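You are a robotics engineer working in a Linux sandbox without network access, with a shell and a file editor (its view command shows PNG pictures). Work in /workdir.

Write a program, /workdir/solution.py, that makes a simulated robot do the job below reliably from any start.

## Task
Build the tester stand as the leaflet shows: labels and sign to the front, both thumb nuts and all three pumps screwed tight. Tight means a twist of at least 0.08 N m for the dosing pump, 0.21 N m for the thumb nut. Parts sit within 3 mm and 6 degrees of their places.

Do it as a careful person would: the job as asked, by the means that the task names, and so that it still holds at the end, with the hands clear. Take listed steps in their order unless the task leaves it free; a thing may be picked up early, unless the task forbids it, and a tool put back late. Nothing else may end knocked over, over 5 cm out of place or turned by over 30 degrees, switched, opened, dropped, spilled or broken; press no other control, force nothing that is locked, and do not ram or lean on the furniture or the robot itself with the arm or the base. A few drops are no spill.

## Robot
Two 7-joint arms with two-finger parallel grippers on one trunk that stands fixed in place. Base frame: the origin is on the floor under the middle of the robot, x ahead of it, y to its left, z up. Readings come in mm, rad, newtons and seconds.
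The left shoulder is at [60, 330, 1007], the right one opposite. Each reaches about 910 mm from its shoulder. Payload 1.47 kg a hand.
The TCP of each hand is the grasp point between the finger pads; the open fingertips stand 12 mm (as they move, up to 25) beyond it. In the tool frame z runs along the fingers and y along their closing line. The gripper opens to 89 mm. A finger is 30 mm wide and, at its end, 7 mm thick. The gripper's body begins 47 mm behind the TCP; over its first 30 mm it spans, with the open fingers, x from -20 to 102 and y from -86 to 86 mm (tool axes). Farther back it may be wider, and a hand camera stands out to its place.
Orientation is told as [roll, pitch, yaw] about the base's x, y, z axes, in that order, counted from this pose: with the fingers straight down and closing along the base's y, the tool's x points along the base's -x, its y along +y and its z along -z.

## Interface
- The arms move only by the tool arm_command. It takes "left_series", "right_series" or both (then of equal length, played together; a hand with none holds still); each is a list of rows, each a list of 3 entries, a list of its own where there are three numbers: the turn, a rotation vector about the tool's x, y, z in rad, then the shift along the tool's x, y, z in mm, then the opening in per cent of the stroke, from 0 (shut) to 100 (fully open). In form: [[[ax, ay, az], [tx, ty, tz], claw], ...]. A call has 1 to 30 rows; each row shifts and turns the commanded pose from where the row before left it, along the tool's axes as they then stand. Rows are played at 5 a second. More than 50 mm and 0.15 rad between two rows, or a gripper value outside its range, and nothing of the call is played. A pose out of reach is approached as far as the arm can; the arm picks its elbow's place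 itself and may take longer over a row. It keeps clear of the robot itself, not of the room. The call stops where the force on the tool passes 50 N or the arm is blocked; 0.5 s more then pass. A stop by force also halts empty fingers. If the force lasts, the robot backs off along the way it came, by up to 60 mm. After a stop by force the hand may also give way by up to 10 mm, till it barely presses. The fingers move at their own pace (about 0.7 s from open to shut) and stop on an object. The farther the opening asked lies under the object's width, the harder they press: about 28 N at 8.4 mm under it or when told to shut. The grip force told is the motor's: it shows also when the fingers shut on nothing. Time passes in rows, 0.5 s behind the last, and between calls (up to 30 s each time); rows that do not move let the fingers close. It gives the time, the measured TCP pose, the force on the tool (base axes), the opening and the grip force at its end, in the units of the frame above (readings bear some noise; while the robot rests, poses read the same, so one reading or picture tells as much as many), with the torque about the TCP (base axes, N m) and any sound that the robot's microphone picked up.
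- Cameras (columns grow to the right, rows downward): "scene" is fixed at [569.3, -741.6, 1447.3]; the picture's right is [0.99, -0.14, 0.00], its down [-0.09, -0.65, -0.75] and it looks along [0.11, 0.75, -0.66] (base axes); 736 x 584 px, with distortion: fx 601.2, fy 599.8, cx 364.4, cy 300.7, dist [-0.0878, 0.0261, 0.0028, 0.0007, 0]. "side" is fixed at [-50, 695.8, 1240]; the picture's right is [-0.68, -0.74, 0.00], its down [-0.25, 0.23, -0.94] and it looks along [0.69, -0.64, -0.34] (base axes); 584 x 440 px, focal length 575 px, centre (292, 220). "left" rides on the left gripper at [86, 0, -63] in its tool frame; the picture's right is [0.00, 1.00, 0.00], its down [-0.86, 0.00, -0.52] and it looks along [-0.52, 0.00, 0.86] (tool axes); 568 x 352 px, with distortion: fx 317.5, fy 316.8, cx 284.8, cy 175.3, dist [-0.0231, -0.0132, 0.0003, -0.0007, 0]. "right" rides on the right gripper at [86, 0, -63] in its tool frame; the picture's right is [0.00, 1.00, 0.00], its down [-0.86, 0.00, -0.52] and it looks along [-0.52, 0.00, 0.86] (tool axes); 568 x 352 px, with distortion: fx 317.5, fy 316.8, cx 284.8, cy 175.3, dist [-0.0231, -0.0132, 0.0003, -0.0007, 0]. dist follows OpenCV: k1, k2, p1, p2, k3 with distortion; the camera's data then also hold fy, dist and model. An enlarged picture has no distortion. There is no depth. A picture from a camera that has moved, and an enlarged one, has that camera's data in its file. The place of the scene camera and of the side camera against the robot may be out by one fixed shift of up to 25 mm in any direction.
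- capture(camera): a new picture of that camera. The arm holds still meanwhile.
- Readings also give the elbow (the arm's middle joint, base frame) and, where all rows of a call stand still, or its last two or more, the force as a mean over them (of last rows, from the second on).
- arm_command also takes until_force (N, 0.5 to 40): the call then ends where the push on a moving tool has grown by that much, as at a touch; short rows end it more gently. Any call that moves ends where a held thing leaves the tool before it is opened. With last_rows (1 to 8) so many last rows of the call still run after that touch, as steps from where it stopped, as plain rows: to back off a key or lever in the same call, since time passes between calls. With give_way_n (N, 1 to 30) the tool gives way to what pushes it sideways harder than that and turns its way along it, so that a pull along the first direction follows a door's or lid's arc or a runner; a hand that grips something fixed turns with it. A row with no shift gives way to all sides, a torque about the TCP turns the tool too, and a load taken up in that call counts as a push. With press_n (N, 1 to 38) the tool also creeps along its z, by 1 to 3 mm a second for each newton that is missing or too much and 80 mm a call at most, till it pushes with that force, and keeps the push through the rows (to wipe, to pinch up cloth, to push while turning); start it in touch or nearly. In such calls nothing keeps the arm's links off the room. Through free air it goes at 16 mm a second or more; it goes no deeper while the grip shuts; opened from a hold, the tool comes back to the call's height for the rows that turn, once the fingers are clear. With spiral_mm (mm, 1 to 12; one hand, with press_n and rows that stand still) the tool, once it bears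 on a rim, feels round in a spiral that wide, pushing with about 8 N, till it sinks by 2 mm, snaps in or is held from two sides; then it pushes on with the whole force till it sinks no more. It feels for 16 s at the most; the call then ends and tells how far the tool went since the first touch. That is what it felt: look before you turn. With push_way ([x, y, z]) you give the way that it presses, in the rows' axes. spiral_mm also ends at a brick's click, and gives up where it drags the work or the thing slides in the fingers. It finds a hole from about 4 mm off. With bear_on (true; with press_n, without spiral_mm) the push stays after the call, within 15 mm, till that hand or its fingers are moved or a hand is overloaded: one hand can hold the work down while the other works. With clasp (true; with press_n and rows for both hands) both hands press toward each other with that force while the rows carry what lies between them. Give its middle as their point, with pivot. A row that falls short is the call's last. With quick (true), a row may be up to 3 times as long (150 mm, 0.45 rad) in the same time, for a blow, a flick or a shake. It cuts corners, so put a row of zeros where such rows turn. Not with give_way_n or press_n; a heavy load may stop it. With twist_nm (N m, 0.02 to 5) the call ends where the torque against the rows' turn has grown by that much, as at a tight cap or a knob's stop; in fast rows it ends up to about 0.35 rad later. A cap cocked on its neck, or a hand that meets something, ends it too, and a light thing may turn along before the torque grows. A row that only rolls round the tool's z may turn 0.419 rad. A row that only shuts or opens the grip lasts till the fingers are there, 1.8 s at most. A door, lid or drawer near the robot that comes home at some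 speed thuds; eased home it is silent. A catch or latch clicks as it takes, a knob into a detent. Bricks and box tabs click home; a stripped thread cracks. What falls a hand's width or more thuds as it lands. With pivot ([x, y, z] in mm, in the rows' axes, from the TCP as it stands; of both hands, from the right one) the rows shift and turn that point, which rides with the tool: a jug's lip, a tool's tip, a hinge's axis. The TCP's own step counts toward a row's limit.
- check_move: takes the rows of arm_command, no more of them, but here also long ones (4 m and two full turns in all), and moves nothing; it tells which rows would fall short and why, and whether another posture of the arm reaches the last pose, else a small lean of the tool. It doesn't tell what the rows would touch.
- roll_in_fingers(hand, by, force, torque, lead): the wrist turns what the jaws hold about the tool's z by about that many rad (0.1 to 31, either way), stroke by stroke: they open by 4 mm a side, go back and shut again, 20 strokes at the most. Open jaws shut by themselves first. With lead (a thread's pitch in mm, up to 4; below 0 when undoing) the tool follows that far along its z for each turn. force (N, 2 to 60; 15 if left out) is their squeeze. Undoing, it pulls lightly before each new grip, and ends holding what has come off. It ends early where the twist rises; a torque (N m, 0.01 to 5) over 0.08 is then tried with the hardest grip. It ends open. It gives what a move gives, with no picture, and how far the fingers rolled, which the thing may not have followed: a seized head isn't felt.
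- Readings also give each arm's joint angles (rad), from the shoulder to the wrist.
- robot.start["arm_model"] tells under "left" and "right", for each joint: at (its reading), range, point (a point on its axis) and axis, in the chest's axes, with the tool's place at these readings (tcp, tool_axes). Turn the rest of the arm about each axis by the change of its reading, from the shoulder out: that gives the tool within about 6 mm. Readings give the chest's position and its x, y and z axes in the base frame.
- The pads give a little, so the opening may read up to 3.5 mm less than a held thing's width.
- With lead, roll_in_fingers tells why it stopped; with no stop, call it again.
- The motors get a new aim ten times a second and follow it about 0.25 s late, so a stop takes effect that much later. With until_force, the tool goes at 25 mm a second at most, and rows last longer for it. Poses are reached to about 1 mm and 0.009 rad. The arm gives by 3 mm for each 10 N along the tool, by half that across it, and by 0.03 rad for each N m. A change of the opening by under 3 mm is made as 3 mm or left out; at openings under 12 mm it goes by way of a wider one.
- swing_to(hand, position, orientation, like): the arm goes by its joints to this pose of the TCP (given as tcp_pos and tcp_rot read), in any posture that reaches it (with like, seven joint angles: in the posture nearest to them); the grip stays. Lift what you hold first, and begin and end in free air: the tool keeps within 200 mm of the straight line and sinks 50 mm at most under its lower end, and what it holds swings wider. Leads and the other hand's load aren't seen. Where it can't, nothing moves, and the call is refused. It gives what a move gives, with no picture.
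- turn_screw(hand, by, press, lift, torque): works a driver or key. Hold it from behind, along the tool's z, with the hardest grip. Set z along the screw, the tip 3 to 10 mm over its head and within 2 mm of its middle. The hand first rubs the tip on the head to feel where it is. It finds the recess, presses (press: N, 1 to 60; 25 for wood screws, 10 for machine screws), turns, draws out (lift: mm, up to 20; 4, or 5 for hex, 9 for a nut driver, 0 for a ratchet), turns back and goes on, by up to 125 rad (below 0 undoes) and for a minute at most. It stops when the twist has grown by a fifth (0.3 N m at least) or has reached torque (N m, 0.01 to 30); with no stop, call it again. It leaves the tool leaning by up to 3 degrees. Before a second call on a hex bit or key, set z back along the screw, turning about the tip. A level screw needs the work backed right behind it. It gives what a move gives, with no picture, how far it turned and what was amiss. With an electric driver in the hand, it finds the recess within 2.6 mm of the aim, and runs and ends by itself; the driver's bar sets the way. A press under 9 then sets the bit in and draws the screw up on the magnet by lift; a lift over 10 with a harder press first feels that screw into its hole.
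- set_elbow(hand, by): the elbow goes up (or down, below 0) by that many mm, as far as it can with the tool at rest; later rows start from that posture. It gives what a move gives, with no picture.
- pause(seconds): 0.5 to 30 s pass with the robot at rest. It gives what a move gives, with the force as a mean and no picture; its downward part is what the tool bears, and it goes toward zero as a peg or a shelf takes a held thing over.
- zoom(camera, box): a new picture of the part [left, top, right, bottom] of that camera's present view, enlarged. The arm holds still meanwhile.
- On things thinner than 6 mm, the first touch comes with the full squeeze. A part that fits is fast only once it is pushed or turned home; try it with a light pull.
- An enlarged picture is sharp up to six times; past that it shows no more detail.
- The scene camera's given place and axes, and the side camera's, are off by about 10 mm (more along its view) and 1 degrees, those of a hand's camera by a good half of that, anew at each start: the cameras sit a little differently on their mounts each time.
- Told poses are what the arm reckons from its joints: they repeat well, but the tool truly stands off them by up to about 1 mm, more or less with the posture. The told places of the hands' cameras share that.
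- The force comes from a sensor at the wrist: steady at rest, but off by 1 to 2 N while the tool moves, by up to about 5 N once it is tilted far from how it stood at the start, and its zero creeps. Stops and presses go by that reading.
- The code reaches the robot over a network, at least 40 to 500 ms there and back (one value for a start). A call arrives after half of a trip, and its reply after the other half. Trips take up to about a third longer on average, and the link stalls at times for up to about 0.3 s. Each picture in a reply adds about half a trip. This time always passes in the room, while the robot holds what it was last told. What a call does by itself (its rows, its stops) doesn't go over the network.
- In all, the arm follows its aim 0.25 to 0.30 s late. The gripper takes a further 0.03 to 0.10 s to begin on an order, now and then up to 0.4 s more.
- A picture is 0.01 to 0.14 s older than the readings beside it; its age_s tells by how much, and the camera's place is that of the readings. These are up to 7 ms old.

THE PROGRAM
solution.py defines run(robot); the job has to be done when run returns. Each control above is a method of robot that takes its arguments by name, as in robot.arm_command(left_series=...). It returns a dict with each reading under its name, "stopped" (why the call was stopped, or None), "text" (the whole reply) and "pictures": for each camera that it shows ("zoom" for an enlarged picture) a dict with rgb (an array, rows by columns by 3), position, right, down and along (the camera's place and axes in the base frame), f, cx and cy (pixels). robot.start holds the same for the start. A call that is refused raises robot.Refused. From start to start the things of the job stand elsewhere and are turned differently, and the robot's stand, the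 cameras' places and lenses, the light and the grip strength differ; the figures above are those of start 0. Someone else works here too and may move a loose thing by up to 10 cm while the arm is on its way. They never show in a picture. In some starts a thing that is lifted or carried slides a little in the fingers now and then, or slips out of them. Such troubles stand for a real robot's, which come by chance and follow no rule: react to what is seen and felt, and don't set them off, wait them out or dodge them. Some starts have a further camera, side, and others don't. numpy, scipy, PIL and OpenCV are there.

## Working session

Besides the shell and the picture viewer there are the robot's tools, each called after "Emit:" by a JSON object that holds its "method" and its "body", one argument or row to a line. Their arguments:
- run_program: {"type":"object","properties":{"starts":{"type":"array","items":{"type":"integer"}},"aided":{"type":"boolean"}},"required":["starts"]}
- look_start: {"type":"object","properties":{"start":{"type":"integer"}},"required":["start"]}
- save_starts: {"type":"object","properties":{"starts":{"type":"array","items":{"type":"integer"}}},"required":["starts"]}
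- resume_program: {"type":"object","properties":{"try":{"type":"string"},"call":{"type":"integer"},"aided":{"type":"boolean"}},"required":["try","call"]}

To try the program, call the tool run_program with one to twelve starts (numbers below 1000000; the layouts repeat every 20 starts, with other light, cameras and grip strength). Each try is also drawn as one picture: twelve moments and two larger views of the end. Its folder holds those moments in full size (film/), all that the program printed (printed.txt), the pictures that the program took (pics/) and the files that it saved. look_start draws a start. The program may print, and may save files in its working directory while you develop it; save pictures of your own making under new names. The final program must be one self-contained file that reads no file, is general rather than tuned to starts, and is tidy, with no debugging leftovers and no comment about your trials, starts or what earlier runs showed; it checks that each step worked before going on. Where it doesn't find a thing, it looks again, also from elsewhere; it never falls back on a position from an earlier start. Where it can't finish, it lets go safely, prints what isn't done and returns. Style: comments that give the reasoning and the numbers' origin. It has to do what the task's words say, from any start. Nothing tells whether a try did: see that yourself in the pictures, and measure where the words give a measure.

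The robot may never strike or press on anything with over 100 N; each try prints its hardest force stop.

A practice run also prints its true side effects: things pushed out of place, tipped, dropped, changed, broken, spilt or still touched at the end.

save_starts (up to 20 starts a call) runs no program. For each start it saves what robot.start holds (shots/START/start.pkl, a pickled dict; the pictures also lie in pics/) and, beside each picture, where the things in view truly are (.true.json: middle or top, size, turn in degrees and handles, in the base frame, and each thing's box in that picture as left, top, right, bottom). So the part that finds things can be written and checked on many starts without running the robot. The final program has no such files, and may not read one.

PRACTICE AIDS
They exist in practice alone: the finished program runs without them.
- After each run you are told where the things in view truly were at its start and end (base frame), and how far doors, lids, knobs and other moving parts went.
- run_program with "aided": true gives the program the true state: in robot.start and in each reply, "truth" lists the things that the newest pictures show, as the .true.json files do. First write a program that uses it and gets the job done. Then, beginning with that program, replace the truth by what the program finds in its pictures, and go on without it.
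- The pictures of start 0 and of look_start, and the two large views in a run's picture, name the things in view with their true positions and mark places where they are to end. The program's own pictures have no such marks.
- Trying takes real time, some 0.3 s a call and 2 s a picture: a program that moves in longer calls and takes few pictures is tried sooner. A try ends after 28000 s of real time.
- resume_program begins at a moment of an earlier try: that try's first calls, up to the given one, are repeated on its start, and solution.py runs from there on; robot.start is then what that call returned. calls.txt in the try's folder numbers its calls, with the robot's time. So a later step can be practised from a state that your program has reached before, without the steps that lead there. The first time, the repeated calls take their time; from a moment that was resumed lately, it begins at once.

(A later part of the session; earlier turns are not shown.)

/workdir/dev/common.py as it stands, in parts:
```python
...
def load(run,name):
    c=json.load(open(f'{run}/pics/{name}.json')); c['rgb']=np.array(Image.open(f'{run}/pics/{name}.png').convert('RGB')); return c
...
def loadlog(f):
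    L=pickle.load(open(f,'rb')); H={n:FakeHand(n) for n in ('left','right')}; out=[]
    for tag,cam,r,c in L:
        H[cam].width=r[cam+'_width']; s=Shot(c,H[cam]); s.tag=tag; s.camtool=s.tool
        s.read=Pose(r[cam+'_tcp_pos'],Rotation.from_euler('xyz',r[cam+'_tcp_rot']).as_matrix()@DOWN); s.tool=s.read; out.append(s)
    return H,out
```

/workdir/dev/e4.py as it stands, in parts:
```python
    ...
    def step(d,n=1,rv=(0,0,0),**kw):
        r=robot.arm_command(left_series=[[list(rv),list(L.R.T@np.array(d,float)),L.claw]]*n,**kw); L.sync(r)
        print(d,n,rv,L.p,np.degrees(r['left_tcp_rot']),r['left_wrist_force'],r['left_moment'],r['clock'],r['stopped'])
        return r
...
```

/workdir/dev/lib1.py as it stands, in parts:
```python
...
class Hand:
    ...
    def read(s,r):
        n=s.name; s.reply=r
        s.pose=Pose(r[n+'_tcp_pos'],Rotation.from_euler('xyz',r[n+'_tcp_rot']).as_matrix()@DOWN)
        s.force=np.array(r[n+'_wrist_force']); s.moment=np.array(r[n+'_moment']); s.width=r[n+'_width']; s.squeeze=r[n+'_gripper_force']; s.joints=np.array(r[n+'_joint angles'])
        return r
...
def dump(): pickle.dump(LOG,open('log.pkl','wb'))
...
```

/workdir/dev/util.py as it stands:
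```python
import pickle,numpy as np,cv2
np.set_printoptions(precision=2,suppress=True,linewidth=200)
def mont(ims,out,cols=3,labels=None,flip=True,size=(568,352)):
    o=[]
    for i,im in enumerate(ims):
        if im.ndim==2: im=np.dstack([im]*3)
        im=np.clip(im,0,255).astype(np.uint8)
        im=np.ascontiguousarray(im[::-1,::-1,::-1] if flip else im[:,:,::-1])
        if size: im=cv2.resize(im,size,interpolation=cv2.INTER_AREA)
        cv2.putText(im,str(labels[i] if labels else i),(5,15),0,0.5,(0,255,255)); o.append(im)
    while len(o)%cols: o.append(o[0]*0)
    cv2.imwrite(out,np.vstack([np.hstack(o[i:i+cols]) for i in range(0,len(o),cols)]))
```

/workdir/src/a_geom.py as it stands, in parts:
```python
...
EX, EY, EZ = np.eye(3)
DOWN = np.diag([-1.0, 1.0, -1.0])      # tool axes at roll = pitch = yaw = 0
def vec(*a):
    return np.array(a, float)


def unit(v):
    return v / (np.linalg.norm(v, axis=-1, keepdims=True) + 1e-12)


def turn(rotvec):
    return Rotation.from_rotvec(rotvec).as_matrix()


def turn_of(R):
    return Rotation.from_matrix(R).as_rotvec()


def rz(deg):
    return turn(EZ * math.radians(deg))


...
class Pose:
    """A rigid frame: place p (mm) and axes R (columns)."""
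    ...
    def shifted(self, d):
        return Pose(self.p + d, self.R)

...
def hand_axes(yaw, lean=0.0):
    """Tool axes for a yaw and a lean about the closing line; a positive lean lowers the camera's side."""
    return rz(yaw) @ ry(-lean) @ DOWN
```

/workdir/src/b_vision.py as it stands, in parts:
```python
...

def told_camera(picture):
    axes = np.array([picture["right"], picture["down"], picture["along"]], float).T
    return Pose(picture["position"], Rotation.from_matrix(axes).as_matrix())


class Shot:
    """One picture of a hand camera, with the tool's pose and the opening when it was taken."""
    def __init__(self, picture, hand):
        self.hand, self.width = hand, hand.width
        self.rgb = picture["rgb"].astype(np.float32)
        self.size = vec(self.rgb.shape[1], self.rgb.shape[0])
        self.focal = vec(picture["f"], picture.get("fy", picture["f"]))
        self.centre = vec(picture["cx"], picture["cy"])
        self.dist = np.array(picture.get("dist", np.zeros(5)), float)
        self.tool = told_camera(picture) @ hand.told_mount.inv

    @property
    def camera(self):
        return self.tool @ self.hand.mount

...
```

```bash
cd /workdir && cat > /tmp/b.py <<'E'
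exec(open('dev/common.py').read()); exec(open('dev/models0.py').read())
for run in ('009_start1','009_start2','011_start0'):
    H,S=loadlog(f'runs/{run}/log.pkl')
    for s in S:
        if s.focal[0]<400 and s.tag!='finger': print(run,s.hand.name,s.read,s.camtool.p-s.read.p)
E
python /tmp/b.py | cut -c1-120 | awk 'NR%2==0'
```

```text
009_start1 left (651.1, 0.4, 901.9; yaw -0.0, tilt 0.2) [0.16 0.12 0.59]
009_start1 left (657.2, -12.2, 956.8; yaw 44.7, tilt 0.1) [-0.38  0.55  0.56]
009_start1 left (623.4, 34.0, 962.9; yaw 159.9, tilt 31.2) [-0.52  0.64  0.55]
009_start1 left (653.4, 324.4, 953.0; yaw 10.2, tilt 9.7) [0.14 0.35 0.41]
009_start1 left (635.5, 280.4, 1019.2; yaw 84.5, tilt 9.7) [0.23 0.63 0.47]
009_start1 right (651.0, 0.3, 902.0; yaw 0.4, tilt 0.3) [ 0.37 -0.75 -0.27]
009_start1 right (657.5, 11.6, 956.6; yaw -44.9, tilt 0.3) [ 0.23 -0.38  0.1 ]
009_start1 right (622.7, -32.9, 962.9; yaw -159.9, tilt 31.2) [-0.16 -0.69 -0.3 ]
009_start1 right (653.3, -283.4, 940.0; yaw -10.2, tilt 30.0) [ 0.06 -0.44 -0.3 ]
009_start1 right (640.3, -268.1, 946.0; yaw -89.8, tilt 14.5) [ 0.29 -0.85  0.02]
009_start2 left (651.1, 0.9, 902.1; yaw 0.4, tilt 0.3) [-0.33 -0.6   0.52]
009_start2 left (658.1, -12.3, 956.4; yaw 45.3, tilt 0.1) [-0.32 -0.32  0.36]
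009_start2 left (623.1, 33.9, 962.1; yaw 159.9, tilt 31.0) [-0.37 -0.16  0.37]
009_start2 left (652.8, 324.4, 954.0; yaw 10.0, tilt 10.1) [-0.29 -0.15  0.23]
009_start2 left (635.5, 280.4, 1019.5; yaw 85.0, tilt 10.0) [-0.27 -0.46  0.44]
009_start2 right (651.0, 0.1, 902.7; yaw 0.1, tilt 0.2) [ 0.23  0.97 -0.22]
009_start2 right (657.5, 11.4, 956.8; yaw -44.7, tilt 0.1) [ 0.11  0.78 -0.38]
009_start2 right (623.3, -33.8, 961.9; yaw -159.8, tilt 31.3) [-0.05  0.57 -0.63]
009_start2 right (653.3, -283.3, 938.4; yaw -10.0, tilt 29.9) [ 0.06  0.94 -0.53]
009_start2 right (639.6, -267.9, 945.9; yaw -89.8, tilt 14.6) [ 0.12  0.65 -0.66]Traceback (most recent call last):
  File "/tmp/b.py", line 3, in <module>
    H,S=loadlog(f'runs/{run}/log.pkl')
        ~~~~~~~^^^^^^^^^^^^^^^^^^^^^^^
  File "<string>", line 76, in loadlog
KeyError: 'scene_width'
```

```bash
cd /workdir && python - <<'E'
s=open('src/b_vision.py').read()
s=s.replace('''def told_camera(picture):
    axes = np.array([picture["right"], picture["down"], picture["along"]], float).T
    return Pose(picture["position"], Rotation.from_matrix(axes).as_matrix())


''','')
s=s.replace('''        self.tool = told_camera(picture) @ hand.told_mount.inv
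''','')
s=s.replace("self.hand, self.width = hand, hand.width","self.hand, self.tool, self.width = hand, hand.pose, hand.width")
open('src/b_vision.py','w').write(s)
E
cat > src/d_arm.py <<'E'


# --------------------------------------------------------------------------------------------
# One arm
# --------------------------------------------------------------------------------------------

STROKE = 88.8           # full opening, as it reads
WRIST = 247.0           # from the TCP back to the sixth joint's axis (arm model)
WRIST_OFFSET = 76.0     # from that axis sideways to the seventh joint's (arm model)
REACH = 646.0           # upper arm plus forearm are 648.7 in the arm model; the elbow must not go straight
ROLL_LIMIT = 168.0      # the last joint ends at 175 degrees


class Trouble(Exception):
    """A step did not go as it should. The message says what was seen or felt."""


class Hand:
    """An arm with its gripper and camera. Moves are given as poses and sent as rows from the measured pose."""

    def __init__(self, robot, name):
        self.robot, self.name, self.side = robot, name, 1 if name == "left" else -1
        self.shoulder = vec(*robot.start["chest position"]) + vec(60, 330 * self.side, 0)
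        self.read(robot.start)
        self.opening = STROKE
        picture = robot.start["pictures"][name]
        axes = np.array([picture["right"], picture["down"], picture["along"]], float).T
        self.mount = self.pose.inv @ Pose(picture["position"], Rotation.from_matrix(axes).as_matrix())

    def read(self, reply):
        angles = Rotation.from_euler("xyz", reply[self.name + "_tcp_rot"])
        self.pose = Pose(reply[self.name + "_tcp_pos"], angles.as_matrix() @ DOWN)
        self.force, self.moment = vec(*reply[self.name + "_wrist_force"]), vec(*reply[self.name + "_moment"])
        self.width = reply[self.name + "_width"]

    def look(self):
        return Shot(self.robot.capture(camera=self.name)["pictures"][self.name], self)

    # Reach. The shoulder's three joints meet in a point, so all depends on the way from there to the wrist.

    def to_wrist(self, pose):
        """That way, in the tool's axes."""
        return pose.R.T @ (pose.p - self.shoulder) - WRIST * EZ

    def stretch(self, pose):
        """How far apart the shoulder and the forearm's end have to be."""
        x, y, z = self.to_wrist(pose)
        return math.hypot(z, math.hypot(x, y) - WRIST_OFFSET)

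    def roll(self, pose):
        """The last joint's angle in degrees: 0 with the camera on the side away from the shoulder."""
        x, y, _ = self.to_wrist(pose)
        return math.degrees(math.atan2(y, x))

    def reaches(self, pose):
        return self.stretch(pose) <= REACH + 0.5 and abs(self.roll(pose)) <= ROLL_LIMIT

    def eased(self, pose, about, most):
        """The pose, tipped toward the shoulder about a point by as little as it takes to come within reach."""
        axis = unit(np.cross(pose(-WRIST * EZ) - self.shoulder, EZ))
        for angle in np.arange(0, most + 0.01, 0.2):
            tip = turn(axis * math.radians(angle))
            tipped = Pose(about + tip @ (pose.p - about), tip @ pose.R)
            if self.stretch(tipped) <= REACH:
                break
        return tipped

    # Moves

    def path(self, start, goal, step=45.0, angle=8.0):
        """Poses along a straight line. They turn about the vertical the way round that the last joint allows."""
        _, _, qz, qw = Rotation.from_matrix(goal.R @ start.R.T).as_quat()
        twist = 2 * math.degrees(math.atan2(qz, qw))
        twist += 360 * round((self.roll(goal) - self.roll(start) - twist) / 360)
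        rest = turn_of(start.R.T @ rz(-twist) @ goal.R)
        n = max(np.linalg.norm(goal.p - start.p) / step, (abs(twist) + math.degrees(np.linalg.norm(rest))) / angle)
        shares = np.linspace(0, 1, max(1, math.ceil(n)) + 1)[1:]
        return [Pose(start.p + (goal.p - start.p) * t, rz(twist * t) @ start.R @ turn(rest * t)) for t in shares]

    def play(self, poses, **options):
        """Send poses as rows, 30 to a call. Gives the reason if the arm stopped."""
        claw = 100 * min(max(self.opening / STROKE, 0), 1)
        steps = [a.inv @ b for a, b in zip([self.pose] + poses, poses)]
        rows = [[turn_of(step.R).tolist(), step.p.tolist(), claw] for step in steps]
        for first in range(0, len(rows), 30):
            reply = self.robot.arm_command(**{self.name + "_series": rows[first:first + 30]}, **options)
            self.read(reply)
            if reply["stopped"]:
                return reply["stopped"]
        return None

    def go(self, *goals, step=45.0, angle=8.0, still=1, **options):
        """Go through poses. Rows that stand still at the end let the arm, which lags by 0.3 s, arrive."""
        poses = [p for a, b in zip((self.pose,) + goals, goals) for p in self.path(a, b, step, angle)]
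        return self.play(poses + poses[-1:] * still, **options)

    def move(self, *goals, **pace):
        """Go where nothing should be in the way."""
        stopped = self.go(*goals, **pace)
        if stopped:
            raise Trouble("the %s hand %s" % (self.name, stopped))

    def settle(self, goal, tolerance=0.45):
        """Go to a pose and take out what friction in the joints leaves of the way (about 1 mm)."""
        self.move(goal, step=25.0)
        for _ in range(3):
            if np.linalg.norm(goal.p - self.pose.p) < tolerance:
                break
            self.move(goal)

    def set_opening(self, opening):
        self.opening = opening
        self.play([self.pose])

    def swing(self, goal):
        """Go to a pose by the joints, into the posture with the elbow up in which `roll` and `stretch` hold."""
        x, y, _ = goal.p - self.shoulder
        like = [-math.atan2(y, x), 0.2, 0.0, 1.6, 0.0, 1.3, math.radians(self.roll(goal))]
        angles = Rotation.from_matrix(goal.R @ DOWN).as_euler("xyz")
        self.read(self.robot.swing_to(hand=self.name, position=goal.p.tolist(), orientation=angles.tolist(), like=like))

    def viewpoint(self, target, yaw, slope, distance):
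        """The tool pose from which the camera looks at a point, `slope` degrees off straight down."""
        axes = hand_axes(yaw, slope - 31)       # the camera is tipped 31 degrees toward the fingers
        return Pose(target - axes @ (self.mount.p + distance * self.mount.R[:, 2]), axes)
E
cat > dev/e16.py <<'E'
import pickle
def run(robot):
    LOG=[]
    H=[Hand(robot,'left'),Hand(robot,'right')]
    def snap(h,tag):
        c=robot.capture(camera=h.name)['pictures'][h.name]; LOG.append((tag,h.name,h.pose.p,h.pose.R,h.width,c))
    for h in H:
        g=h.viewpoint(vec(640,290*h.side,790),20*h.side,42,390); h.swing(g); h.move(g); snap(h,'side'); print(h.name,h.pose,h.roll(g),h.stretch(g))
    for h in H:
        s=h.side
        for tgt,yaw,slope,d in (((690,0,770),0,33,300),((690,0,770),150,25,250),((690,20*s,770),-100,33,260)):
            g=h.viewpoint(vec(*tgt),yaw*s,slope,d); print(h.name,g,h.roll(g),h.stretch(g))
            h.move(g); snap(h,'base')
        g=h.viewpoint(vec(640,290*s,790),100*s,25,330); print(h.name,g,h.roll(g),h.stretch(g)); h.move(h.pose.shifted([-60,0,60]),g); snap(h,'side2')
        h.move(Pose([480,380*s,1020],hand_axes(180)))
    pickle.dump(LOG,open('log.pkl','wb'))
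E
cat > /tmp/c.py <<'E'
for f in 'a_geom b_vision d_arm'.split(): exec(open(f'src/{f}.py').read())
import pickle
class Rb: start=pickle.load(open('shots/1/start.pkl','rb'))
for n in ('left','right'):
    h=Hand(Rb,n); s=h.side
    for tgt,yaw,slope,d in (((640,290*s,790),20,42,390),((690,0,770),0,33,300),((690,0,770),150,25,250),((690,20*s,770),-100,33,260),((640,290*s,790),100,25,330)):
        g=h.viewpoint(vec(*tgt),yaw*s,slope,d); print(h.name,g,round(h.roll(g)),round(h.stretch(g)))
E
python /tmp/c.py
```

```text
left (485.2, 233.5, 1034.3; yaw 20.0, tilt 11.0) -147 412
left (614.6, -0.3, 961.7; yaw -0.0, tilt 2.0) -149 596
left (713.4, -13.1, 925.0; yaw 150.0, tilt 6.0) -2 655
left (699.0, 72.8, 928.1; yaw -100.0, tilt 2.0) 102 633
left (650.8, 230.2, 1017.4; yaw 100.0, tilt 6.0) -70 574
right (484.7, -232.7, 1034.5; yaw -20.0, tilt 11.0) 147 412
right (613.9, 0.7, 962.0; yaw -0.0, tilt 2.0) 149 596
right (714.1, 13.1, 925.4; yaw -150.0, tilt 6.0) 2 656
right (698.8, -73.5, 928.5; yaw 100.0, tilt 2.0) -102 633
right (651.4, -229.7, 1017.9; yaw -100.0, tilt 6.0) 70 575
```

```bash
cd /workdir && sed -i 's/((690,0,770),150,25,250)/((685,0,770),150,14,260)/' dev/e16.py && cat src/a_geom.py src/b_vision.py src/d_arm.py dev/e16.py > solution.py
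```

```text
(no output)
```

Emit:
{"method": "run_program", "body": {
  "starts": [20,21,22,23,24,25,26,27,28,29]
}}

```text
start 20: the program ran to its end; ended at 45 s after 25 calls; force stops 0; side effects: none; picture: runs/020_start20/film.png
truly, at the start (base frame, mm): tester bottle middle [586.0, 307.0, 792.0], turned -70.0 degrees; tester bottle middle [567.0, 406.0, 792.0], turned -103.0 degrees; tester bottle middle [568.0, 216.0, 792.0], turned -81.0 degrees; locking plate middle [685.0, 330.0, 758.0], turned -90.0 degrees; drip tray middle [638.0, -281.0, 749.0], turned -87.0 degrees; tester sign middle [770.0, 290.0, 841.0], turned -90.0 degrees; dosing pump middle [748.0, -230.0, 812.0], turned -90.0 degrees; dosing pump middle [748.0, -300.0, 812.0], turned -90.0 degrees; dosing pump middle [748.0, -370.0, 812.0], turned -90.0 degrees; thumb nut middle [558.0, -235.0, 748.0], turned -74.0 degrees; thumb nut middle [586.0, -297.0, 748.0], turned -90.0 degrees
truly, at the end (base frame, mm): tester bottle middle [586.0, 307.0, 792.0], turned -70.0 degrees; tester bottle middle [567.0, 406.0, 792.0], turned -103.0 degrees; tester bottle middle [568.0, 216.0, 792.0], turned -81.0 degrees; locking plate middle [685.0, 330.0, 758.0], turned -90.0 degrees; drip tray middle [638.0, -281.0, 749.0], turned -87.0 degrees; tester sign middle [770.0, 290.0, 841.0], turned -90.0 degrees; dosing pump middle [748.0, -230.0, 812.0], turned -90.0 degrees; dosing pump middle [748.0, -300.0, 812.0], turned -90.0 degrees; dosing pump middle [748.0, -370.0, 812.0], turned -90.0 degrees; thumb nut middle [558.0, -235.0, 748.0], turned -74.0 degrees; thumb nut middle [586.0, -297.0, 748.0], turned -90.0 degrees; tester stand base middle [700.0, 0.0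, 801.0], turned -90.0 degrees
left (485.0, 234.0, 1034.2; yaw 20.0, tilt 11.0) -147.18402154020168 412.4193485723695
right (484.9, -234.7, 1035.1; yaw -19.8, tilt 11.1) 147.196379867067 412.3807058705424
left (614.7, 0.4, 961.7; yaw -0.0, tilt 2.0) -149.19720484230902 596.1362755629362
left (684.0, 0.1, 937.0; yaw 150.0, tilt 17.0) -2.302905505269563 579.1184187488274
left (699.7, 72.6, 928.2; yaw -100.0, tilt 2.0) 101.68955002148485 634.3015486998851
left (650.1, 230.3, 1017.5; yaw 100.0, tilt 6.0) -70.40884235251737 573.4232948730379
right (614.7, -0.6, 962.1; yaw -0.0, tilt 2.0) 149.20954204787543 596.1310013432496
right (683.8, -0.0, 937.4; yaw -150.0, tilt 17.0) 2.2873027352580606 579.0892583709713
right (699.9, -72.6, 928.6; yaw 100.0, tilt 2.0) -101.68679041923518 634.5796158015328
right (649.9, -230.2, 1017.9; yaw -100.0, tilt 6.0) 70.39570864221257 573.4352808205001

start 21: the program ran to its end; ended at 51 s after 25 calls; force stops 0; side effects: none; picture: runs/020_start21/film.png
truly, at the start (base frame, mm): tester bottle middle [608.0, 303.0, 792.0], turned -88.0 degrees; tester bottle middle [572.0, 406.0, 792.0], turned -137.0 degrees; tester bottle middle [577.0, 151.0, 792.0], turned -111.0 degrees; locking plate middle [685.0, 330.0, 758.0], turned -90.0 degrees; drip tray middle [664.0, -268.0, 749.0], turned -91.0 degrees; tester sign middle [770.0, 290.0, 841.0], turned -90.0 degrees; dosing pump middle [748.0, -230.0, 812.0], turned -90.0 degrees; dosing pump middle [748.0, -300.0, 812.0], turned -90.0 degrees; dosing pump middle [748.0, -370.0, 812.0], turned -90.0 degrees; thumb nut middle [583.0, -94.0, 748.0], turned -74.0 degrees; thumb nut middle [550.0, -201.0, 748.0], turned -91.0 degrees
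truly, at the end (base frame, mm): tester bottle middle [608.0, 303.0, 792.0], turned -88.0 degrees; tester bottle middle [572.0, 406.0, 792.0], turned -137.0 degrees; tester bottle middle [577.0, 151.0, 792.0], turned -111.0 degrees; locking plate middle [685.0, 330.0, 758.0], turned -90.0 degrees; drip tray middle [664.0, -268.0, 749.0], turned -91.0 degrees; tester sign middle [770.0, 290.0, 841.0], turned -90.0 degrees; dosing pump middle [748.0, -230.0, 812.0], turned -90.0 degrees; dosing pump middle [748.0, -300.0, 812.0], turned -90.0 degrees; dosing pump middle [748.0, -370.0, 812.0], turned -90.0 degrees; thumb nut middle [583.0, -94.0, 748.0], turned -74.0 degrees; thumb nut middle [550.0, -201.0, 748.0], turned -91.0 degrees; tester stand base middle [700.0, 0.0, 801.0], turned -90.0 degrees
left (484.3, 234.9, 1034.2; yaw 20.0, tilt 11.0) -147.18045272242387 412.25288387713067
right (485.4, -235.2, 1035.2; yaw -19.9, tilt 11.4) 147.2690509863906 413.6298433750572
left (614.2, 0.6, 961.5; yaw -0.0, tilt 2.0) -149.19778636277678 595.8478221147807
left (684.4, -0.3, 937.0; yaw 150.0, tilt 17.0) -2.2929133933452714 579.8841316158962
left (700.0, 73.1, 928.0; yaw -100.0, tilt 2.0) 101.63876084232551 634.5935259608586
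left (650.0, 229.7, 1017.4; yaw 100.0, tilt 6.0) -70.35820446374788 573.6694845449063
right (615.5, -0.6, 962.3; yaw -0.0, tilt 2.0) 149.2556430435892 597.1819201118003
right (683.1, -0.5, 937.3; yaw -150.0, tilt 17.0) 2.2999542451983754 578.5229420476458
right (699.7, -71.8, 928.8; yaw 100.0, tilt 2.0) -101.74768003792725 635.014090926484
right (649.8, -231.1, 1018.0; yaw -100.0, tilt 6.0) 70.48073332610024 573.6011330769122

start 22: the program ran to its end; ended at 41 s after 25 calls; force stops 0; side effects: none; picture: runs/020_start22/film.png
truly, at the start (base frame, mm): tester bottle middle [580.0, 296.0, 792.0], turned -68.0 degrees; tester bottle middle [542.0, 411.0, 792.0], turned -118.0 degrees; tester bottle middle [553.0, 110.0, 792.0], turned -99.0 degrees; locking plate middle [685.0, 330.0, 758.0], turned -90.0 degrees; drip tray middle [615.0, -262.0, 749.0], turned -104.0 degrees; tester sign middle [770.0, 290.0, 841.0], turned -90.0 degrees; dosing pump middle [748.0, -230.0, 812.0], turned -90.0 degrees; dosing pump middle [748.0, -300.0, 812.0], turned -90.0 degrees; dosing pump middle [748.0, -370.0, 812.0], turned -90.0 degrees; thumb nut middle [542.0, -121.0, 748.0], turned -97.0 degrees; thumb nut middle [535.0, -291.0, 748.0], turned -105.0 degrees
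truly, at the end (base frame, mm): tester bottle middle [580.0, 296.0, 792.0], turned -68.0 degrees; tester bottle middle [542.0, 411.0, 792.0], turned -118.0 degrees; tester bottle middle [553.0, 110.0, 792.0], turned -99.0 degrees; locking plate middle [685.0, 330.0, 758.0], turned -90.0 degrees; drip tray middle [615.0, -262.0, 749.0], turned -104.0 degrees; tester sign middle [770.0, 290.0, 841.0], turned -90.0 degrees; dosing pump middle [748.0, -230.0, 812.0], turned -90.0 degrees; dosing pump middle [748.0, -300.0, 812.0], turned -90.0 degrees; dosing pump middle [748.0, -370.0, 812.0], turned -90.0 degrees; thumb nut middle [542.0, -121.0, 748.0], turned -97.0 degrees; thumb nut middle [535.0, -291.0, 748.0], turned -105.0 degrees; tester stand base middle [700.0, 0.0, 801.0], turned -90.0 degrees
left (486.0, 233.1, 1034.4; yaw 19.6, tilt 11.4) -147.03339882994823 412.4582338623935
right (484.3, -232.8, 1034.7; yaw -19.9, tilt 11.1) 147.02130394715854 412.5947469473946
left (614.5, -0.7, 961.3; yaw -0.0, tilt 2.0) -149.10669145093598 596.2859074646968
left (684.7, 0.9, 936.7; yaw 150.0, tilt 17.0) -2.397485070386366 579.2111933646091
left (698.7, 72.9, 927.8; yaw -100.0, tilt 2.0) 101.69146365742594 633.0918432534972
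left (651.3, 230.2, 1017.1; yaw 100.0, tilt 6.0) -70.42921959191874 574.2507646851852
right (613.9, 0.3, 962.6; yaw -0.0, tilt 2.0) 149.09297562299133 596.1392278441841
right (684.7, -0.5, 938.1; yaw -150.0, tilt 17.0) 2.351094669591809 579.8363755728099
right (699.1, -73.5, 929.1; yaw 100.0, tilt 2.0) -101.65172105985545 633.6928738247952
right (650.9, -229.7, 1018.5; yaw -100.0, tilt 6.0) 70.34752622486687 574.6576171776911

start 23: the program ran to its end; ended at 44 s after 25 calls; force stops 0; side effects: none; picture: runs/020_start23/film.png
truly, at the start (base frame, mm): tester bottle middle [586.0, 312.0, 792.0], turned -93.0 degrees; tester bottle middle [540.0, 410.0, 792.0], turned -113.0 degrees; tester bottle middle [560.0, 209.0, 792.0], turned -81.0 degrees; locking plate middle [685.0, 330.0, 758.0], turned -90.0 degrees; drip tray middle [611.0, -264.0, 749.0], turned -87.0 degrees; tester sign middle [770.0, 290.0, 841.0], turned -90.0 degrees; dosing pump middle [748.0, -230.0, 812.0], turned -90.0 degrees; dosing pump middle [748.0, -300.0, 812.0], turned -90.0 degrees; dosing pump middle [748.0, -370.0, 812.0], turned -90.0 degrees; thumb nut middle [548.0, -218.0, 748.0], turned -116.0 degrees; thumb nut middle [543.0, -270.0, 748.0], turned -105.0 degrees
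truly, at the end (base frame, mm): tester bottle middle [586.0, 312.0, 792.0], turned -93.0 degrees; tester bottle middle [540.0, 410.0, 792.0], turned -113.0 degrees; tester bottle middle [560.0, 209.0, 792.0], turned -81.0 degrees; locking plate middle [685.0, 330.0, 758.0], turned -90.0 degrees; drip tray middle [611.0, -264.0, 749.0], turned -87.0 degrees; tester sign middle [770.0, 290.0, 841.0], turned -90.0 degrees; dosing pump middle [748.0, -230.0, 812.0], turned -90.0 degrees; dosing pump middle [748.0, -300.0, 812.0], turned -90.0 degrees; dosing pump middle [748.0, -370.0, 812.0], turned -90.0 degrees; thumb nut middle [548.0, -218.0, 748.0], turned -116.0 degrees; thumb nut middle [543.0, -270.0, 748.0], turned -105.0 degrees; tester stand base middle [700.0, 0.0, 801.0], turned -90.0 degrees
left (484.5, 232.0, 1034.1; yaw 20.1, tilt 10.9) -147.05545179905275 411.869383767218
right (485.1, -233.8, 1034.3; yaw -19.9, tilt 10.9) 147.08907020829454 412.6197079116903
left (613.7, -0.2, 961.5; yaw -0.0, tilt 2.0) -149.12114430518943 595.5312342836601
left (685.1, 0.1, 937.1; yaw 150.0, tilt 17.0) -2.37156946504123 580.1531737961383
left (699.3, 73.7, 928.0; yaw -100.0, tilt 2.0) 101.59882149350409 633.5218602230094
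left (650.9, 229.3, 1017.4; yaw 100.0, tilt 6.0) -70.35409386727461 574.3123061503009
right (614.6, 0.1, 961.8; yaw -0.0, tilt 2.0) 149.1446544426182 596.5205100406138
right (684.2, -0.6, 937.1; yaw -150.0, tilt 17.0) 2.334598598188804 579.3277793929209
right (699.2, -72.7, 928.3; yaw 100.0, tilt 2.0) -101.70857773226341 634.0280291969517
right (650.6, -230.2, 1017.6; yaw -100.0, tilt 6.0) 70.39565018079192 574.0355391350175

start 24: the program ran to its end; ended at 47 s after 25 calls; force stops 0; side effects: none; picture: runs/020_start24/film.png
truly, at the start (base frame, mm): tester bottle middle [574.0, 296.0, 792.0], turned -74.0 degrees; tester bottle middle [609.0, 414.0, 792.0], turned -105.0 degrees; tester bottle middle [559.0, 200.0, 792.0], turned -104.0 degrees; locking plate middle [685.0, 330.0, 758.0], turned -90.0 degrees; drip tray middle [651.0, -296.0, 749.0], turned -89.0 degrees; tester sign middle [770.0, 290.0, 841.0], turned -90.0 degrees; dosing pump middle [748.0, -230.0, 812.0], turned -90.0 degrees; dosing pump middle [748.0, -300.0, 812.0], turned -90.0 degrees; dosing pump middle [748.0, -370.0, 812.0], turned -90.0 degrees; thumb nut middle [549.0, -212.0, 748.0], turned -61.0 degrees; thumb nut middle [577.0, -282.0, 748.0], turned -76.0 degrees; tester stand base middle [700.0, 0.0, 801.0], turned -90.0 degrees
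truly, at the end (base frame, mm): tester bottle middle [574.0, 296.0, 792.0], turned -74.0 degrees; tester bottle middle [609.0, 414.0, 792.0], turned -105.0 degrees; tester bottle middle [559.0, 200.0, 792.0], turned -104.0 degrees; locking plate middle [685.0, 330.0, 758.0], turned -90.0 degrees; drip tray middle [651.0, -296.0, 749.0], turned -89.0 degrees; tester sign middle [770.0, 290.0, 841.0], turned -90.0 degrees; dosing pump middle [748.0, -230.0, 812.0], turned -90.0 degrees; dosing pump middle [748.0, -300.0, 812.0], turned -90.0 degrees; dosing pump middle [748.0, -370.0, 812.0], turned -90.0 degrees; thumb nut middle [549.0, -212.0, 748.0], turned -61.0 degrees; thumb nut middle [577.0, -282.0, 748.0], turned -76.0 degrees; tester stand base middle [700.0, 0.0, 801.0], turned -90.0 degrees
left (485.1, 232.9, 1034.0; yaw 20.1, tilt 11.0) -147.09262923352856 412.5033726225486
right (484.1, -234.3, 1034.8; yaw -20.4, tilt 10.9) 147.1998282939913 411.73100704419625
left (614.6, 0.0, 961.5; yaw -0.0, tilt 2.0) -149.15188119364657 596.2440577691184
left (684.3, 0.3, 936.8; yaw 150.0, tilt 17.0) -2.324384142841069 579.3106962808698
left (699.4, 72.7, 928.0; yaw -100.0, tilt 2.0) 101.69520604880617 633.9660521398511
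left (650.6, 230.2, 1017.3; yaw 100.0, tilt 6.0) -70.4000854990948 573.8306708112334
right (614.0, -0.9, 962.1; yaw -0.0, tilt 2.0) 149.21253876939574 595.4502871245292
right (684.1, 0.5, 937.6; yaw -150.0, tilt 17.0) 2.266529182220904 579.6638293865992
right (700.3, -73.1, 928.6; yaw 100.0, tilt 2.0) -101.62456831864698 634.7553976123999
right (649.7, -229.5, 1018.0; yaw -100.0, tilt 6.0) 70.33317972393746 573.4016227121184

start 25: the program ran to its end; ended at 37 s after 25 calls; force stops 0; side effects: none; picture: runs/020_start25/film.png
truly, at the start (base frame, mm): tester bottle middle [570.0, 307.0, 792.0], turned -83.0 degrees; tester bottle middle [571.0, 402.0, 792.0], turned -112.0 degrees; tester bottle middle [555.0, 99.0, 792.0], turned -59.0 degrees; locking plate middle [685.0, 330.0, 758.0], turned -90.0 degrees; drip tray middle [677.0, -270.0, 749.0], turned -96.0 degrees; tester sign middle [770.0, 290.0, 841.0], turned -90.0 degrees; dosing pump middle [748.0, -230.0, 812.0], turned -90.0 degrees; dosing pump middle [748.0, -300.0, 812.0], turned -90.0 degrees; dosing pump middle [748.0, -370.0, 812.0], turned -90.0 degrees; thumb nut middle [541.0, -251.0, 748.0], turned -67.0 degrees; thumb nut middle [594.0, -183.0, 748.0], turned -85.0 degrees
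truly, at the end (base frame, mm): tester bottle middle [570.0, 307.0, 792.0], turned -83.0 degrees; tester bottle middle [571.0, 402.0, 792.0], turned -112.0 degrees; tester bottle middle [555.0, 99.0, 792.0], turned -59.0 degrees; locking plate middle [685.0, 330.0, 758.0], turned -90.0 degrees; drip tray middle [677.0, -270.0, 749.0], turned -96.0 degrees; tester sign middle [770.0, 290.0, 841.0], turned -90.0 degrees; dosing pump middle [748.0, -230.0, 812.0], turned -90.0 degrees; dosing pump middle [748.0, -300.0, 812.0], turned -90.0 degrees; dosing pump middle [748.0, -370.0, 812.0], turned -90.0 degrees; thumb nut middle [541.0, -251.0, 748.0], turned -67.0 degrees; thumb nut middle [594.0, -183.0, 748.0], turned -85.0 degrees; tester stand base middle [700.0, 0.0, 801.0], turned -90.0 degrees
left (485.3, 233.9, 1034.9; yaw 20.1, tilt 11.3) -147.15310531082 412.5651947507079
right (483.3, -233.0, 1034.7; yaw -19.9, tilt 11.3) 147.02817355440214 412.1621715383715
left (614.9, 0.1, 961.6; yaw -0.0, tilt 2.0) -149.18213455558023 596.4490589445473
left (683.9, 0.5, 936.8; yaw 150.0, tilt 17.0) -2.331086487723336 578.8986540467184
left (699.3, 72.4, 928.1; yaw -100.0, tilt 2.0) 101.71633814486088 634.0666569873868
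left (650.4, 230.5, 1017.3; yaw 100.0, tilt 6.0) -70.43088618477455 573.6392944301057
right (613.5, 0.1, 962.4; yaw -0.0, tilt 2.0) 149.1031278672096 595.7005604805951
right (685.0, -0.1, 938.1; yaw -150.0, tilt 17.0) 2.3428162253828506 580.2545735800172
right (699.4, -73.8, 928.9; yaw 100.0, tilt 2.0) -101.60631856328239 633.8382854895495
right (650.8, -229.3, 1018.4; yaw -100.0, tilt 6.0) 70.31580306720441 574.6177124031929

start 26: the program ran to its end; ended at 43 s after 25 calls; force stops 0; side effects: none; picture: runs/020_start26/film.png
truly, at the start (base frame, mm): tester bottle middle [546.0, 298.0, 792.0], turned -83.0 degrees; tester bottle middle [557.0, 398.0, 792.0], turned -137.0 degrees; tester bottle middle [613.0, 252.0, 792.0], turned -84.0 degrees; locking plate middle [685.0, 330.0, 758.0], turned -90.0 degrees; drip tray middle [639.0, -278.0, 749.0], turned -70.0 degrees; tester sign middle [770.0, 290.0, 841.0], turned -90.0 degrees; dosing pump middle [748.0, -230.0, 812.0], turned -90.0 degrees; dosing pump middle [748.0, -300.0, 812.0], turned -90.0 degrees; dosing pump middle [748.0, -370.0, 812.0], turned -90.0 degrees; thumb nut middle [555.0, -186.0, 748.0], turned -60.0 degrees; thumb nut middle [533.0, -315.0, 748.0], turned -65.0 degrees; tester stand base middle [700.0, 0.0, 801.0], turned -90.0 degrees
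truly, at the end (base frame, mm): tester bottle middle [546.0, 298.0, 792.0], turned -83.0 degrees; tester bottle middle [557.0, 398.0, 792.0], turned -137.0 degrees; tester bottle middle [613.0, 252.0, 792.0], turned -84.0 degrees; locking plate middle [685.0, 330.0, 758.0], turned -90.0 degrees; drip tray middle [639.0, -278.0, 749.0], turned -70.0 degrees; tester sign middle [770.0, 290.0, 841.0], turned -90.0 degrees; dosing pump middle [748.0, -230.0, 812.0], turned -90.0 degrees; dosing pump middle [748.0, -300.0, 812.0], turned -90.0 degrees; dosing pump middle [748.0, -370.0, 812.0], turned -90.0 degrees; thumb nut middle [555.0, -186.0, 748.0], turned -60.0 degrees; thumb nut middle [533.0, -315.0, 748.0], turned -65.0 degrees; tester stand base middle [700.0, 0.0, 801.0], turned -90.0 degrees
left (485.3, 232.1, 1034.1; yaw 20.1, tilt 11.1) -147.03763507166053 412.72650845932856
right (485.0, -232.9, 1035.2; yaw -20.0, tilt 10.9) 146.9999278419554 412.281304987772
left (614.6, -0.6, 961.6; yaw -0.0, tilt 2.0) -149.10382494941686 596.5360673996788
left (684.5, 0.9, 936.9; yaw 150.0, tilt 17.0) -2.3764607936719346 579.2203181107274
left (698.7, 72.8, 928.1; yaw -100.0, tilt 2.0) 101.71352981578183 633.3341646638686
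left (651.1, 230.3, 1017.3; yaw 100.0, tilt 6.0) -70.41602037264458 574.2885615205051
right (613.7, 0.5, 962.2; yaw -0.0, tilt 2.0) 149.0780562177173 595.8539121647771
right (685.1, -0.6, 937.8; yaw -150.0, tilt 17.0) 2.3866829873181383 580.0405554639656
right (698.9, -73.7, 928.7; yaw 100.0, tilt 2.0) -101.62081372557469 633.2745568834692
right (651.2, -229.4, 1018.1; yaw -100.0, tilt 6.0) 70.34772764827063 574.8011950979451

start 27: the program ran to its end; ended at 47 s after 25 calls; force stops 0; side effects: none; picture: runs/020_start27/film.png
truly, at the start (base frame, mm): tester bottle middle [594.0, 295.0, 792.0], turned -61.0 degrees; tester bottle middle [575.0, 397.0, 792.0], turned -75.0 degrees; tester bottle middle [591.0, 191.0, 792.0], turned -93.0 degrees; locking plate middle [685.0, 330.0, 758.0], turned -90.0 degrees; drip tray middle [677.0, -334.0, 749.0], turned -94.0 degrees; tester sign middle [770.0, 290.0, 841.0], turned -90.0 degrees; dosing pump middle [748.0, -230.0, 812.0], turned -90.0 degrees; dosing pump middle [748.0, -300.0, 812.0], turned -90.0 degrees; dosing pump middle [748.0, -370.0, 812.0], turned -90.0 degrees; thumb nut middle [558.0, -221.0, 748.0], turned -102.0 degrees; thumb nut middle [585.0, -284.0, 748.0], turned -68.0 degrees; tester stand base middle [700.0, 0.0, 801.0], turned -90.0 degrees
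truly, at the end (base frame, mm): tester bottle middle [594.0, 295.0, 792.0], turned -61.0 degrees; tester bottle middle [575.0, 397.0, 792.0], turned -75.0 degrees; tester bottle middle [591.0, 191.0, 792.0], turned -93.0 degrees; locking plate middle [685.0, 330.0, 758.0], turned -90.0 degrees; drip tray middle [677.0, -334.0, 749.0], turned -94.0 degrees; tester sign middle [770.0, 290.0, 841.0], turned -90.0 degrees; dosing pump middle [748.0, -230.0, 812.0], turned -90.0 degrees; dosing pump middle [748.0, -300.0, 812.0], turned -90.0 degrees; dosing pump middle [748.0, -370.0, 812.0], turned -90.0 degrees; thumb nut middle [558.0, -221.0, 748.0], turned -102.0 degrees; thumb nut middle [585.0, -284.0, 748.0], turned -68.0 degrees; tester stand base middle [700.0, 0.0, 801.0], turned -90.0 degrees
left (486.1, 234.2, 1034.5; yaw 20.3, tilt 11.1) -147.21348562486241 413.2546251631586
right (484.1, -233.2, 1035.4; yaw -20.1, tilt 10.9) 147.04924148125403 412.39866590872833
left (615.4, 0.1, 961.7; yaw -0.0, tilt 2.0) -149.2220258546351 596.8910525647653
left (683.6, 0.7, 936.7; yaw 150.0, tilt 17.0) -2.3505835264423585 578.5002134957534
left (699.3, 72.0, 928.1; yaw -100.0, tilt 2.0) 101.73200022299683 634.2104644247676
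left (650.3, 231.0, 1017.4; yaw 100.0, tilt 6.0) -70.50110781014641 573.6714981408725
right (613.7, -0.2, 962.4; yaw -0.0, tilt 2.0) 149.12155468248122 595.9417701564681
right (684.7, 0.0, 938.0; yaw -150.0, tilt 17.0) 2.3085281523332397 580.2567391500253
right (699.6, -73.6, 928.9; yaw 100.0, tilt 2.0) -101.62996616636067 634.3037311310096
right (650.5, -229.4, 1018.3; yaw -100.0, tilt 6.0) 70.30899467104202 574.4814008557363

start 28: the program ran to its end; ended at 47 s after 25 calls; force stops 0; side effects: none; picture: runs/020_start28/film.png
truly, at the start (base frame, mm): tester bottle middle [568.0, 293.0, 792.0], turned -95.0 degrees; tester bottle middle [571.0, 422.0, 792.0], turned -112.0 degrees; tester bottle middle [606.0, 198.0, 792.0], turned -80.0 degrees; locking plate middle [685.0, 330.0, 758.0], turned -90.0 degrees; drip tray middle [634.0, -264.0, 749.0], turned -99.0 degrees; tester sign middle [770.0, 290.0, 841.0], turned -90.0 degrees; dosing pump middle [748.0, -230.0, 812.0], turned -90.0 degrees; dosing pump middle [748.0, -300.0, 812.0], turned -90.0 degrees; dosing pump middle [748.0, -370.0, 812.0], turned -90.0 degrees; thumb nut middle [536.0, -256.0, 748.0], turned -116.0 degrees; thumb nut middle [565.0, -336.0, 748.0], turned -87.0 degrees; tester stand base middle [700.0, 0.0, 801.0], turned -90.0 degrees
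truly, at the end (base frame, mm): tester bottle middle [568.0, 293.0, 792.0], turned -95.0 degrees; tester bottle middle [571.0, 422.0, 792.0], turned -112.0 degrees; tester bottle middle [606.0, 198.0, 792.0], turned -80.0 degrees; locking plate middle [685.0, 330.0, 758.0], turned -90.0 degrees; drip tray middle [634.0, -264.0, 749.0], turned -99.0 degrees; tester sign middle [770.0, 290.0, 841.0], turned -90.0 degrees; dosing pump middle [748.0, -230.0, 812.0], turned -90.0 degrees; dosing pump middle [748.0, -300.0, 812.0], turned -90.0 degrees; dosing pump middle [748.0, -370.0, 812.0], turned -90.0 degrees; thumb nut middle [536.0, -256.0, 748.0], turned -116.0 degrees; thumb nut middle [565.0, -336.0, 748.0], turned -87.0 degrees; tester stand base middle [700.0, 0.0, 801.0], turned -90.0 degrees
left (483.5, 233.8, 1034.1; yaw 20.1, tilt 11.1) -146.98150924433375 411.6557340636213
right (484.4, -233.2, 1033.7; yaw -20.0, tilt 11.1) 147.04451762132325 411.69191877102026
left (613.7, -0.4, 961.1; yaw -0.0, tilt 2.0) -149.07441973119515 595.5641637885029
left (685.3, 0.3, 936.8; yaw 150.0, tilt 17.0) -2.3568492237162273 580.1532569736461
left (699.1, 73.6, 927.6; yaw -100.0, tilt 2.0) 101.63732802600458 633.2578757652035
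left (651.1, 229.2, 1017.0; yaw 100.0, tilt 6.0) -70.31910005247977 574.2900667204628
right (613.6, 0.3, 961.6; yaw -0.0, tilt 2.0) 149.0985110469885 595.5250761627989
right (685.2, -0.3, 937.3; yaw -150.0, tilt 17.0) 2.3680477505239956 580.0892839781542
right (699.1, -73.7, 928.2; yaw 100.0, tilt 2.0) -101.61684985330146 633.3595476185341
right (650.9, -229.2, 1017.5; yaw -100.0, tilt 6.0) 70.32755308642523 574.3193935955333

start 29: the program ran to its end; ended at 35 s after 25 calls; force stops 0; side effects: none; picture: runs/020_start29/film.png
truly, at the start (base frame, mm): tester bottle middle [562.0, 318.0, 792.0], turned -97.0 degrees; tester bottle middle [563.0, 417.0, 792.0], turned -112.0 degrees; tester bottle middle [568.0, 149.0, 792.0], turned -98.0 degrees; locking plate middle [685.0, 330.0, 758.0], turned -90.0 degrees; drip tray middle [668.0, -313.0, 749.0], turned -89.0 degrees; tester sign middle [770.0, 290.0, 841.0], turned -90.0 degrees; dosing pump middle [748.0, -230.0, 812.0], turned -90.0 degrees; dosing pump middle [748.0, -300.0, 812.0], turned -90.0 degrees; dosing pump middle [748.0, -370.0, 812.0], turned -90.0 degrees; thumb nut middle [563.0, -177.0, 748.0], turned -124.0 degrees; thumb nut middle [554.0, -309.0, 748.0], turned -112.0 degrees
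truly, at the end (base frame, mm): tester bottle middle [562.0, 318.0, 792.0], turned -97.0 degrees; tester bottle middle [563.0, 417.0, 792.0], turned -112.0 degrees; tester bottle middle [568.0, 149.0, 792.0], turned -98.0 degrees; locking plate middle [685.0, 330.0, 758.0], turned -90.0 degrees; drip tray middle [668.0, -313.0, 749.0], turned -89.0 degrees; tester sign middle [770.0, 290.0, 841.0], turned -90.0 degrees; dosing pump middle [748.0, -230.0, 812.0], turned -90.0 degrees; dosing pump middle [748.0, -300.0, 812.0], turned -90.0 degrees; dosing pump middle [748.0, -370.0, 812.0], turned -90.0 degrees; thumb nut middle [563.0, -177.0, 748.0], turned -124.0 degrees; thumb nut middle [554.0, -309.0, 748.0], turned -112.0 degrees; tester stand base middle [700.0, 0.0, 801.0], turned -90.0 degrees
left (483.9, 233.3, 1033.9; yaw 19.9, tilt 11.3) -146.97715432545945 411.6570191012828
right (484.9, -234.5, 1034.6; yaw -19.9, tilt 11.0) 147.11726777614263 412.93826231735926
left (613.5, -0.3, 961.3; yaw -0.0, tilt 2.0) -149.08095756360575 595.3927400039587
left (685.4, 0.1, 937.0; yaw 150.0, tilt 17.0) -2.358667944106996 580.3456401785888
left (699.2, 73.9, 927.9; yaw -100.0, tilt 2.0) 101.6041864841945 633.3482440129193
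left (651.1, 229.1, 1017.3; yaw 100.0, tilt 6.0) -70.31858959103252 574.3968171532499
right (614.8, 0.3, 962.3; yaw -0.0, tilt 2.0) 149.1491663129393 596.7259224358075
right (684.1, -0.9, 937.5; yaw -150.0, tilt 17.0) 2.366866618974404 578.9779434323228
right (699.0, -72.6, 928.8; yaw 100.0, tilt 2.0) -101.71337463404863 633.8044981096585
right (650.7, -230.5, 1018.1; yaw -100.0, tilt 6.0) 70.43445031891193 574.2018599141205
```

```bash
cd /workdir && cat > /tmp/a.py <<'E'
exec(open('dev/util.py').read())
ims=[]
L=pickle.load(open('runs/020_start25/log.pkl','rb'))
ims=[l[-1]['rgb'] for l in L]
for k in (20,21,22,23,24,26,27,28,29):
    L=pickle.load(open(f'runs/020_start{k}/log.pkl','rb')); ims.append(L[k%2][-1]['rgb'])
mont(ims,'pics/a.png',4,size=(440,273))
E
python /tmp/a.py
```

```text
(no output)
```

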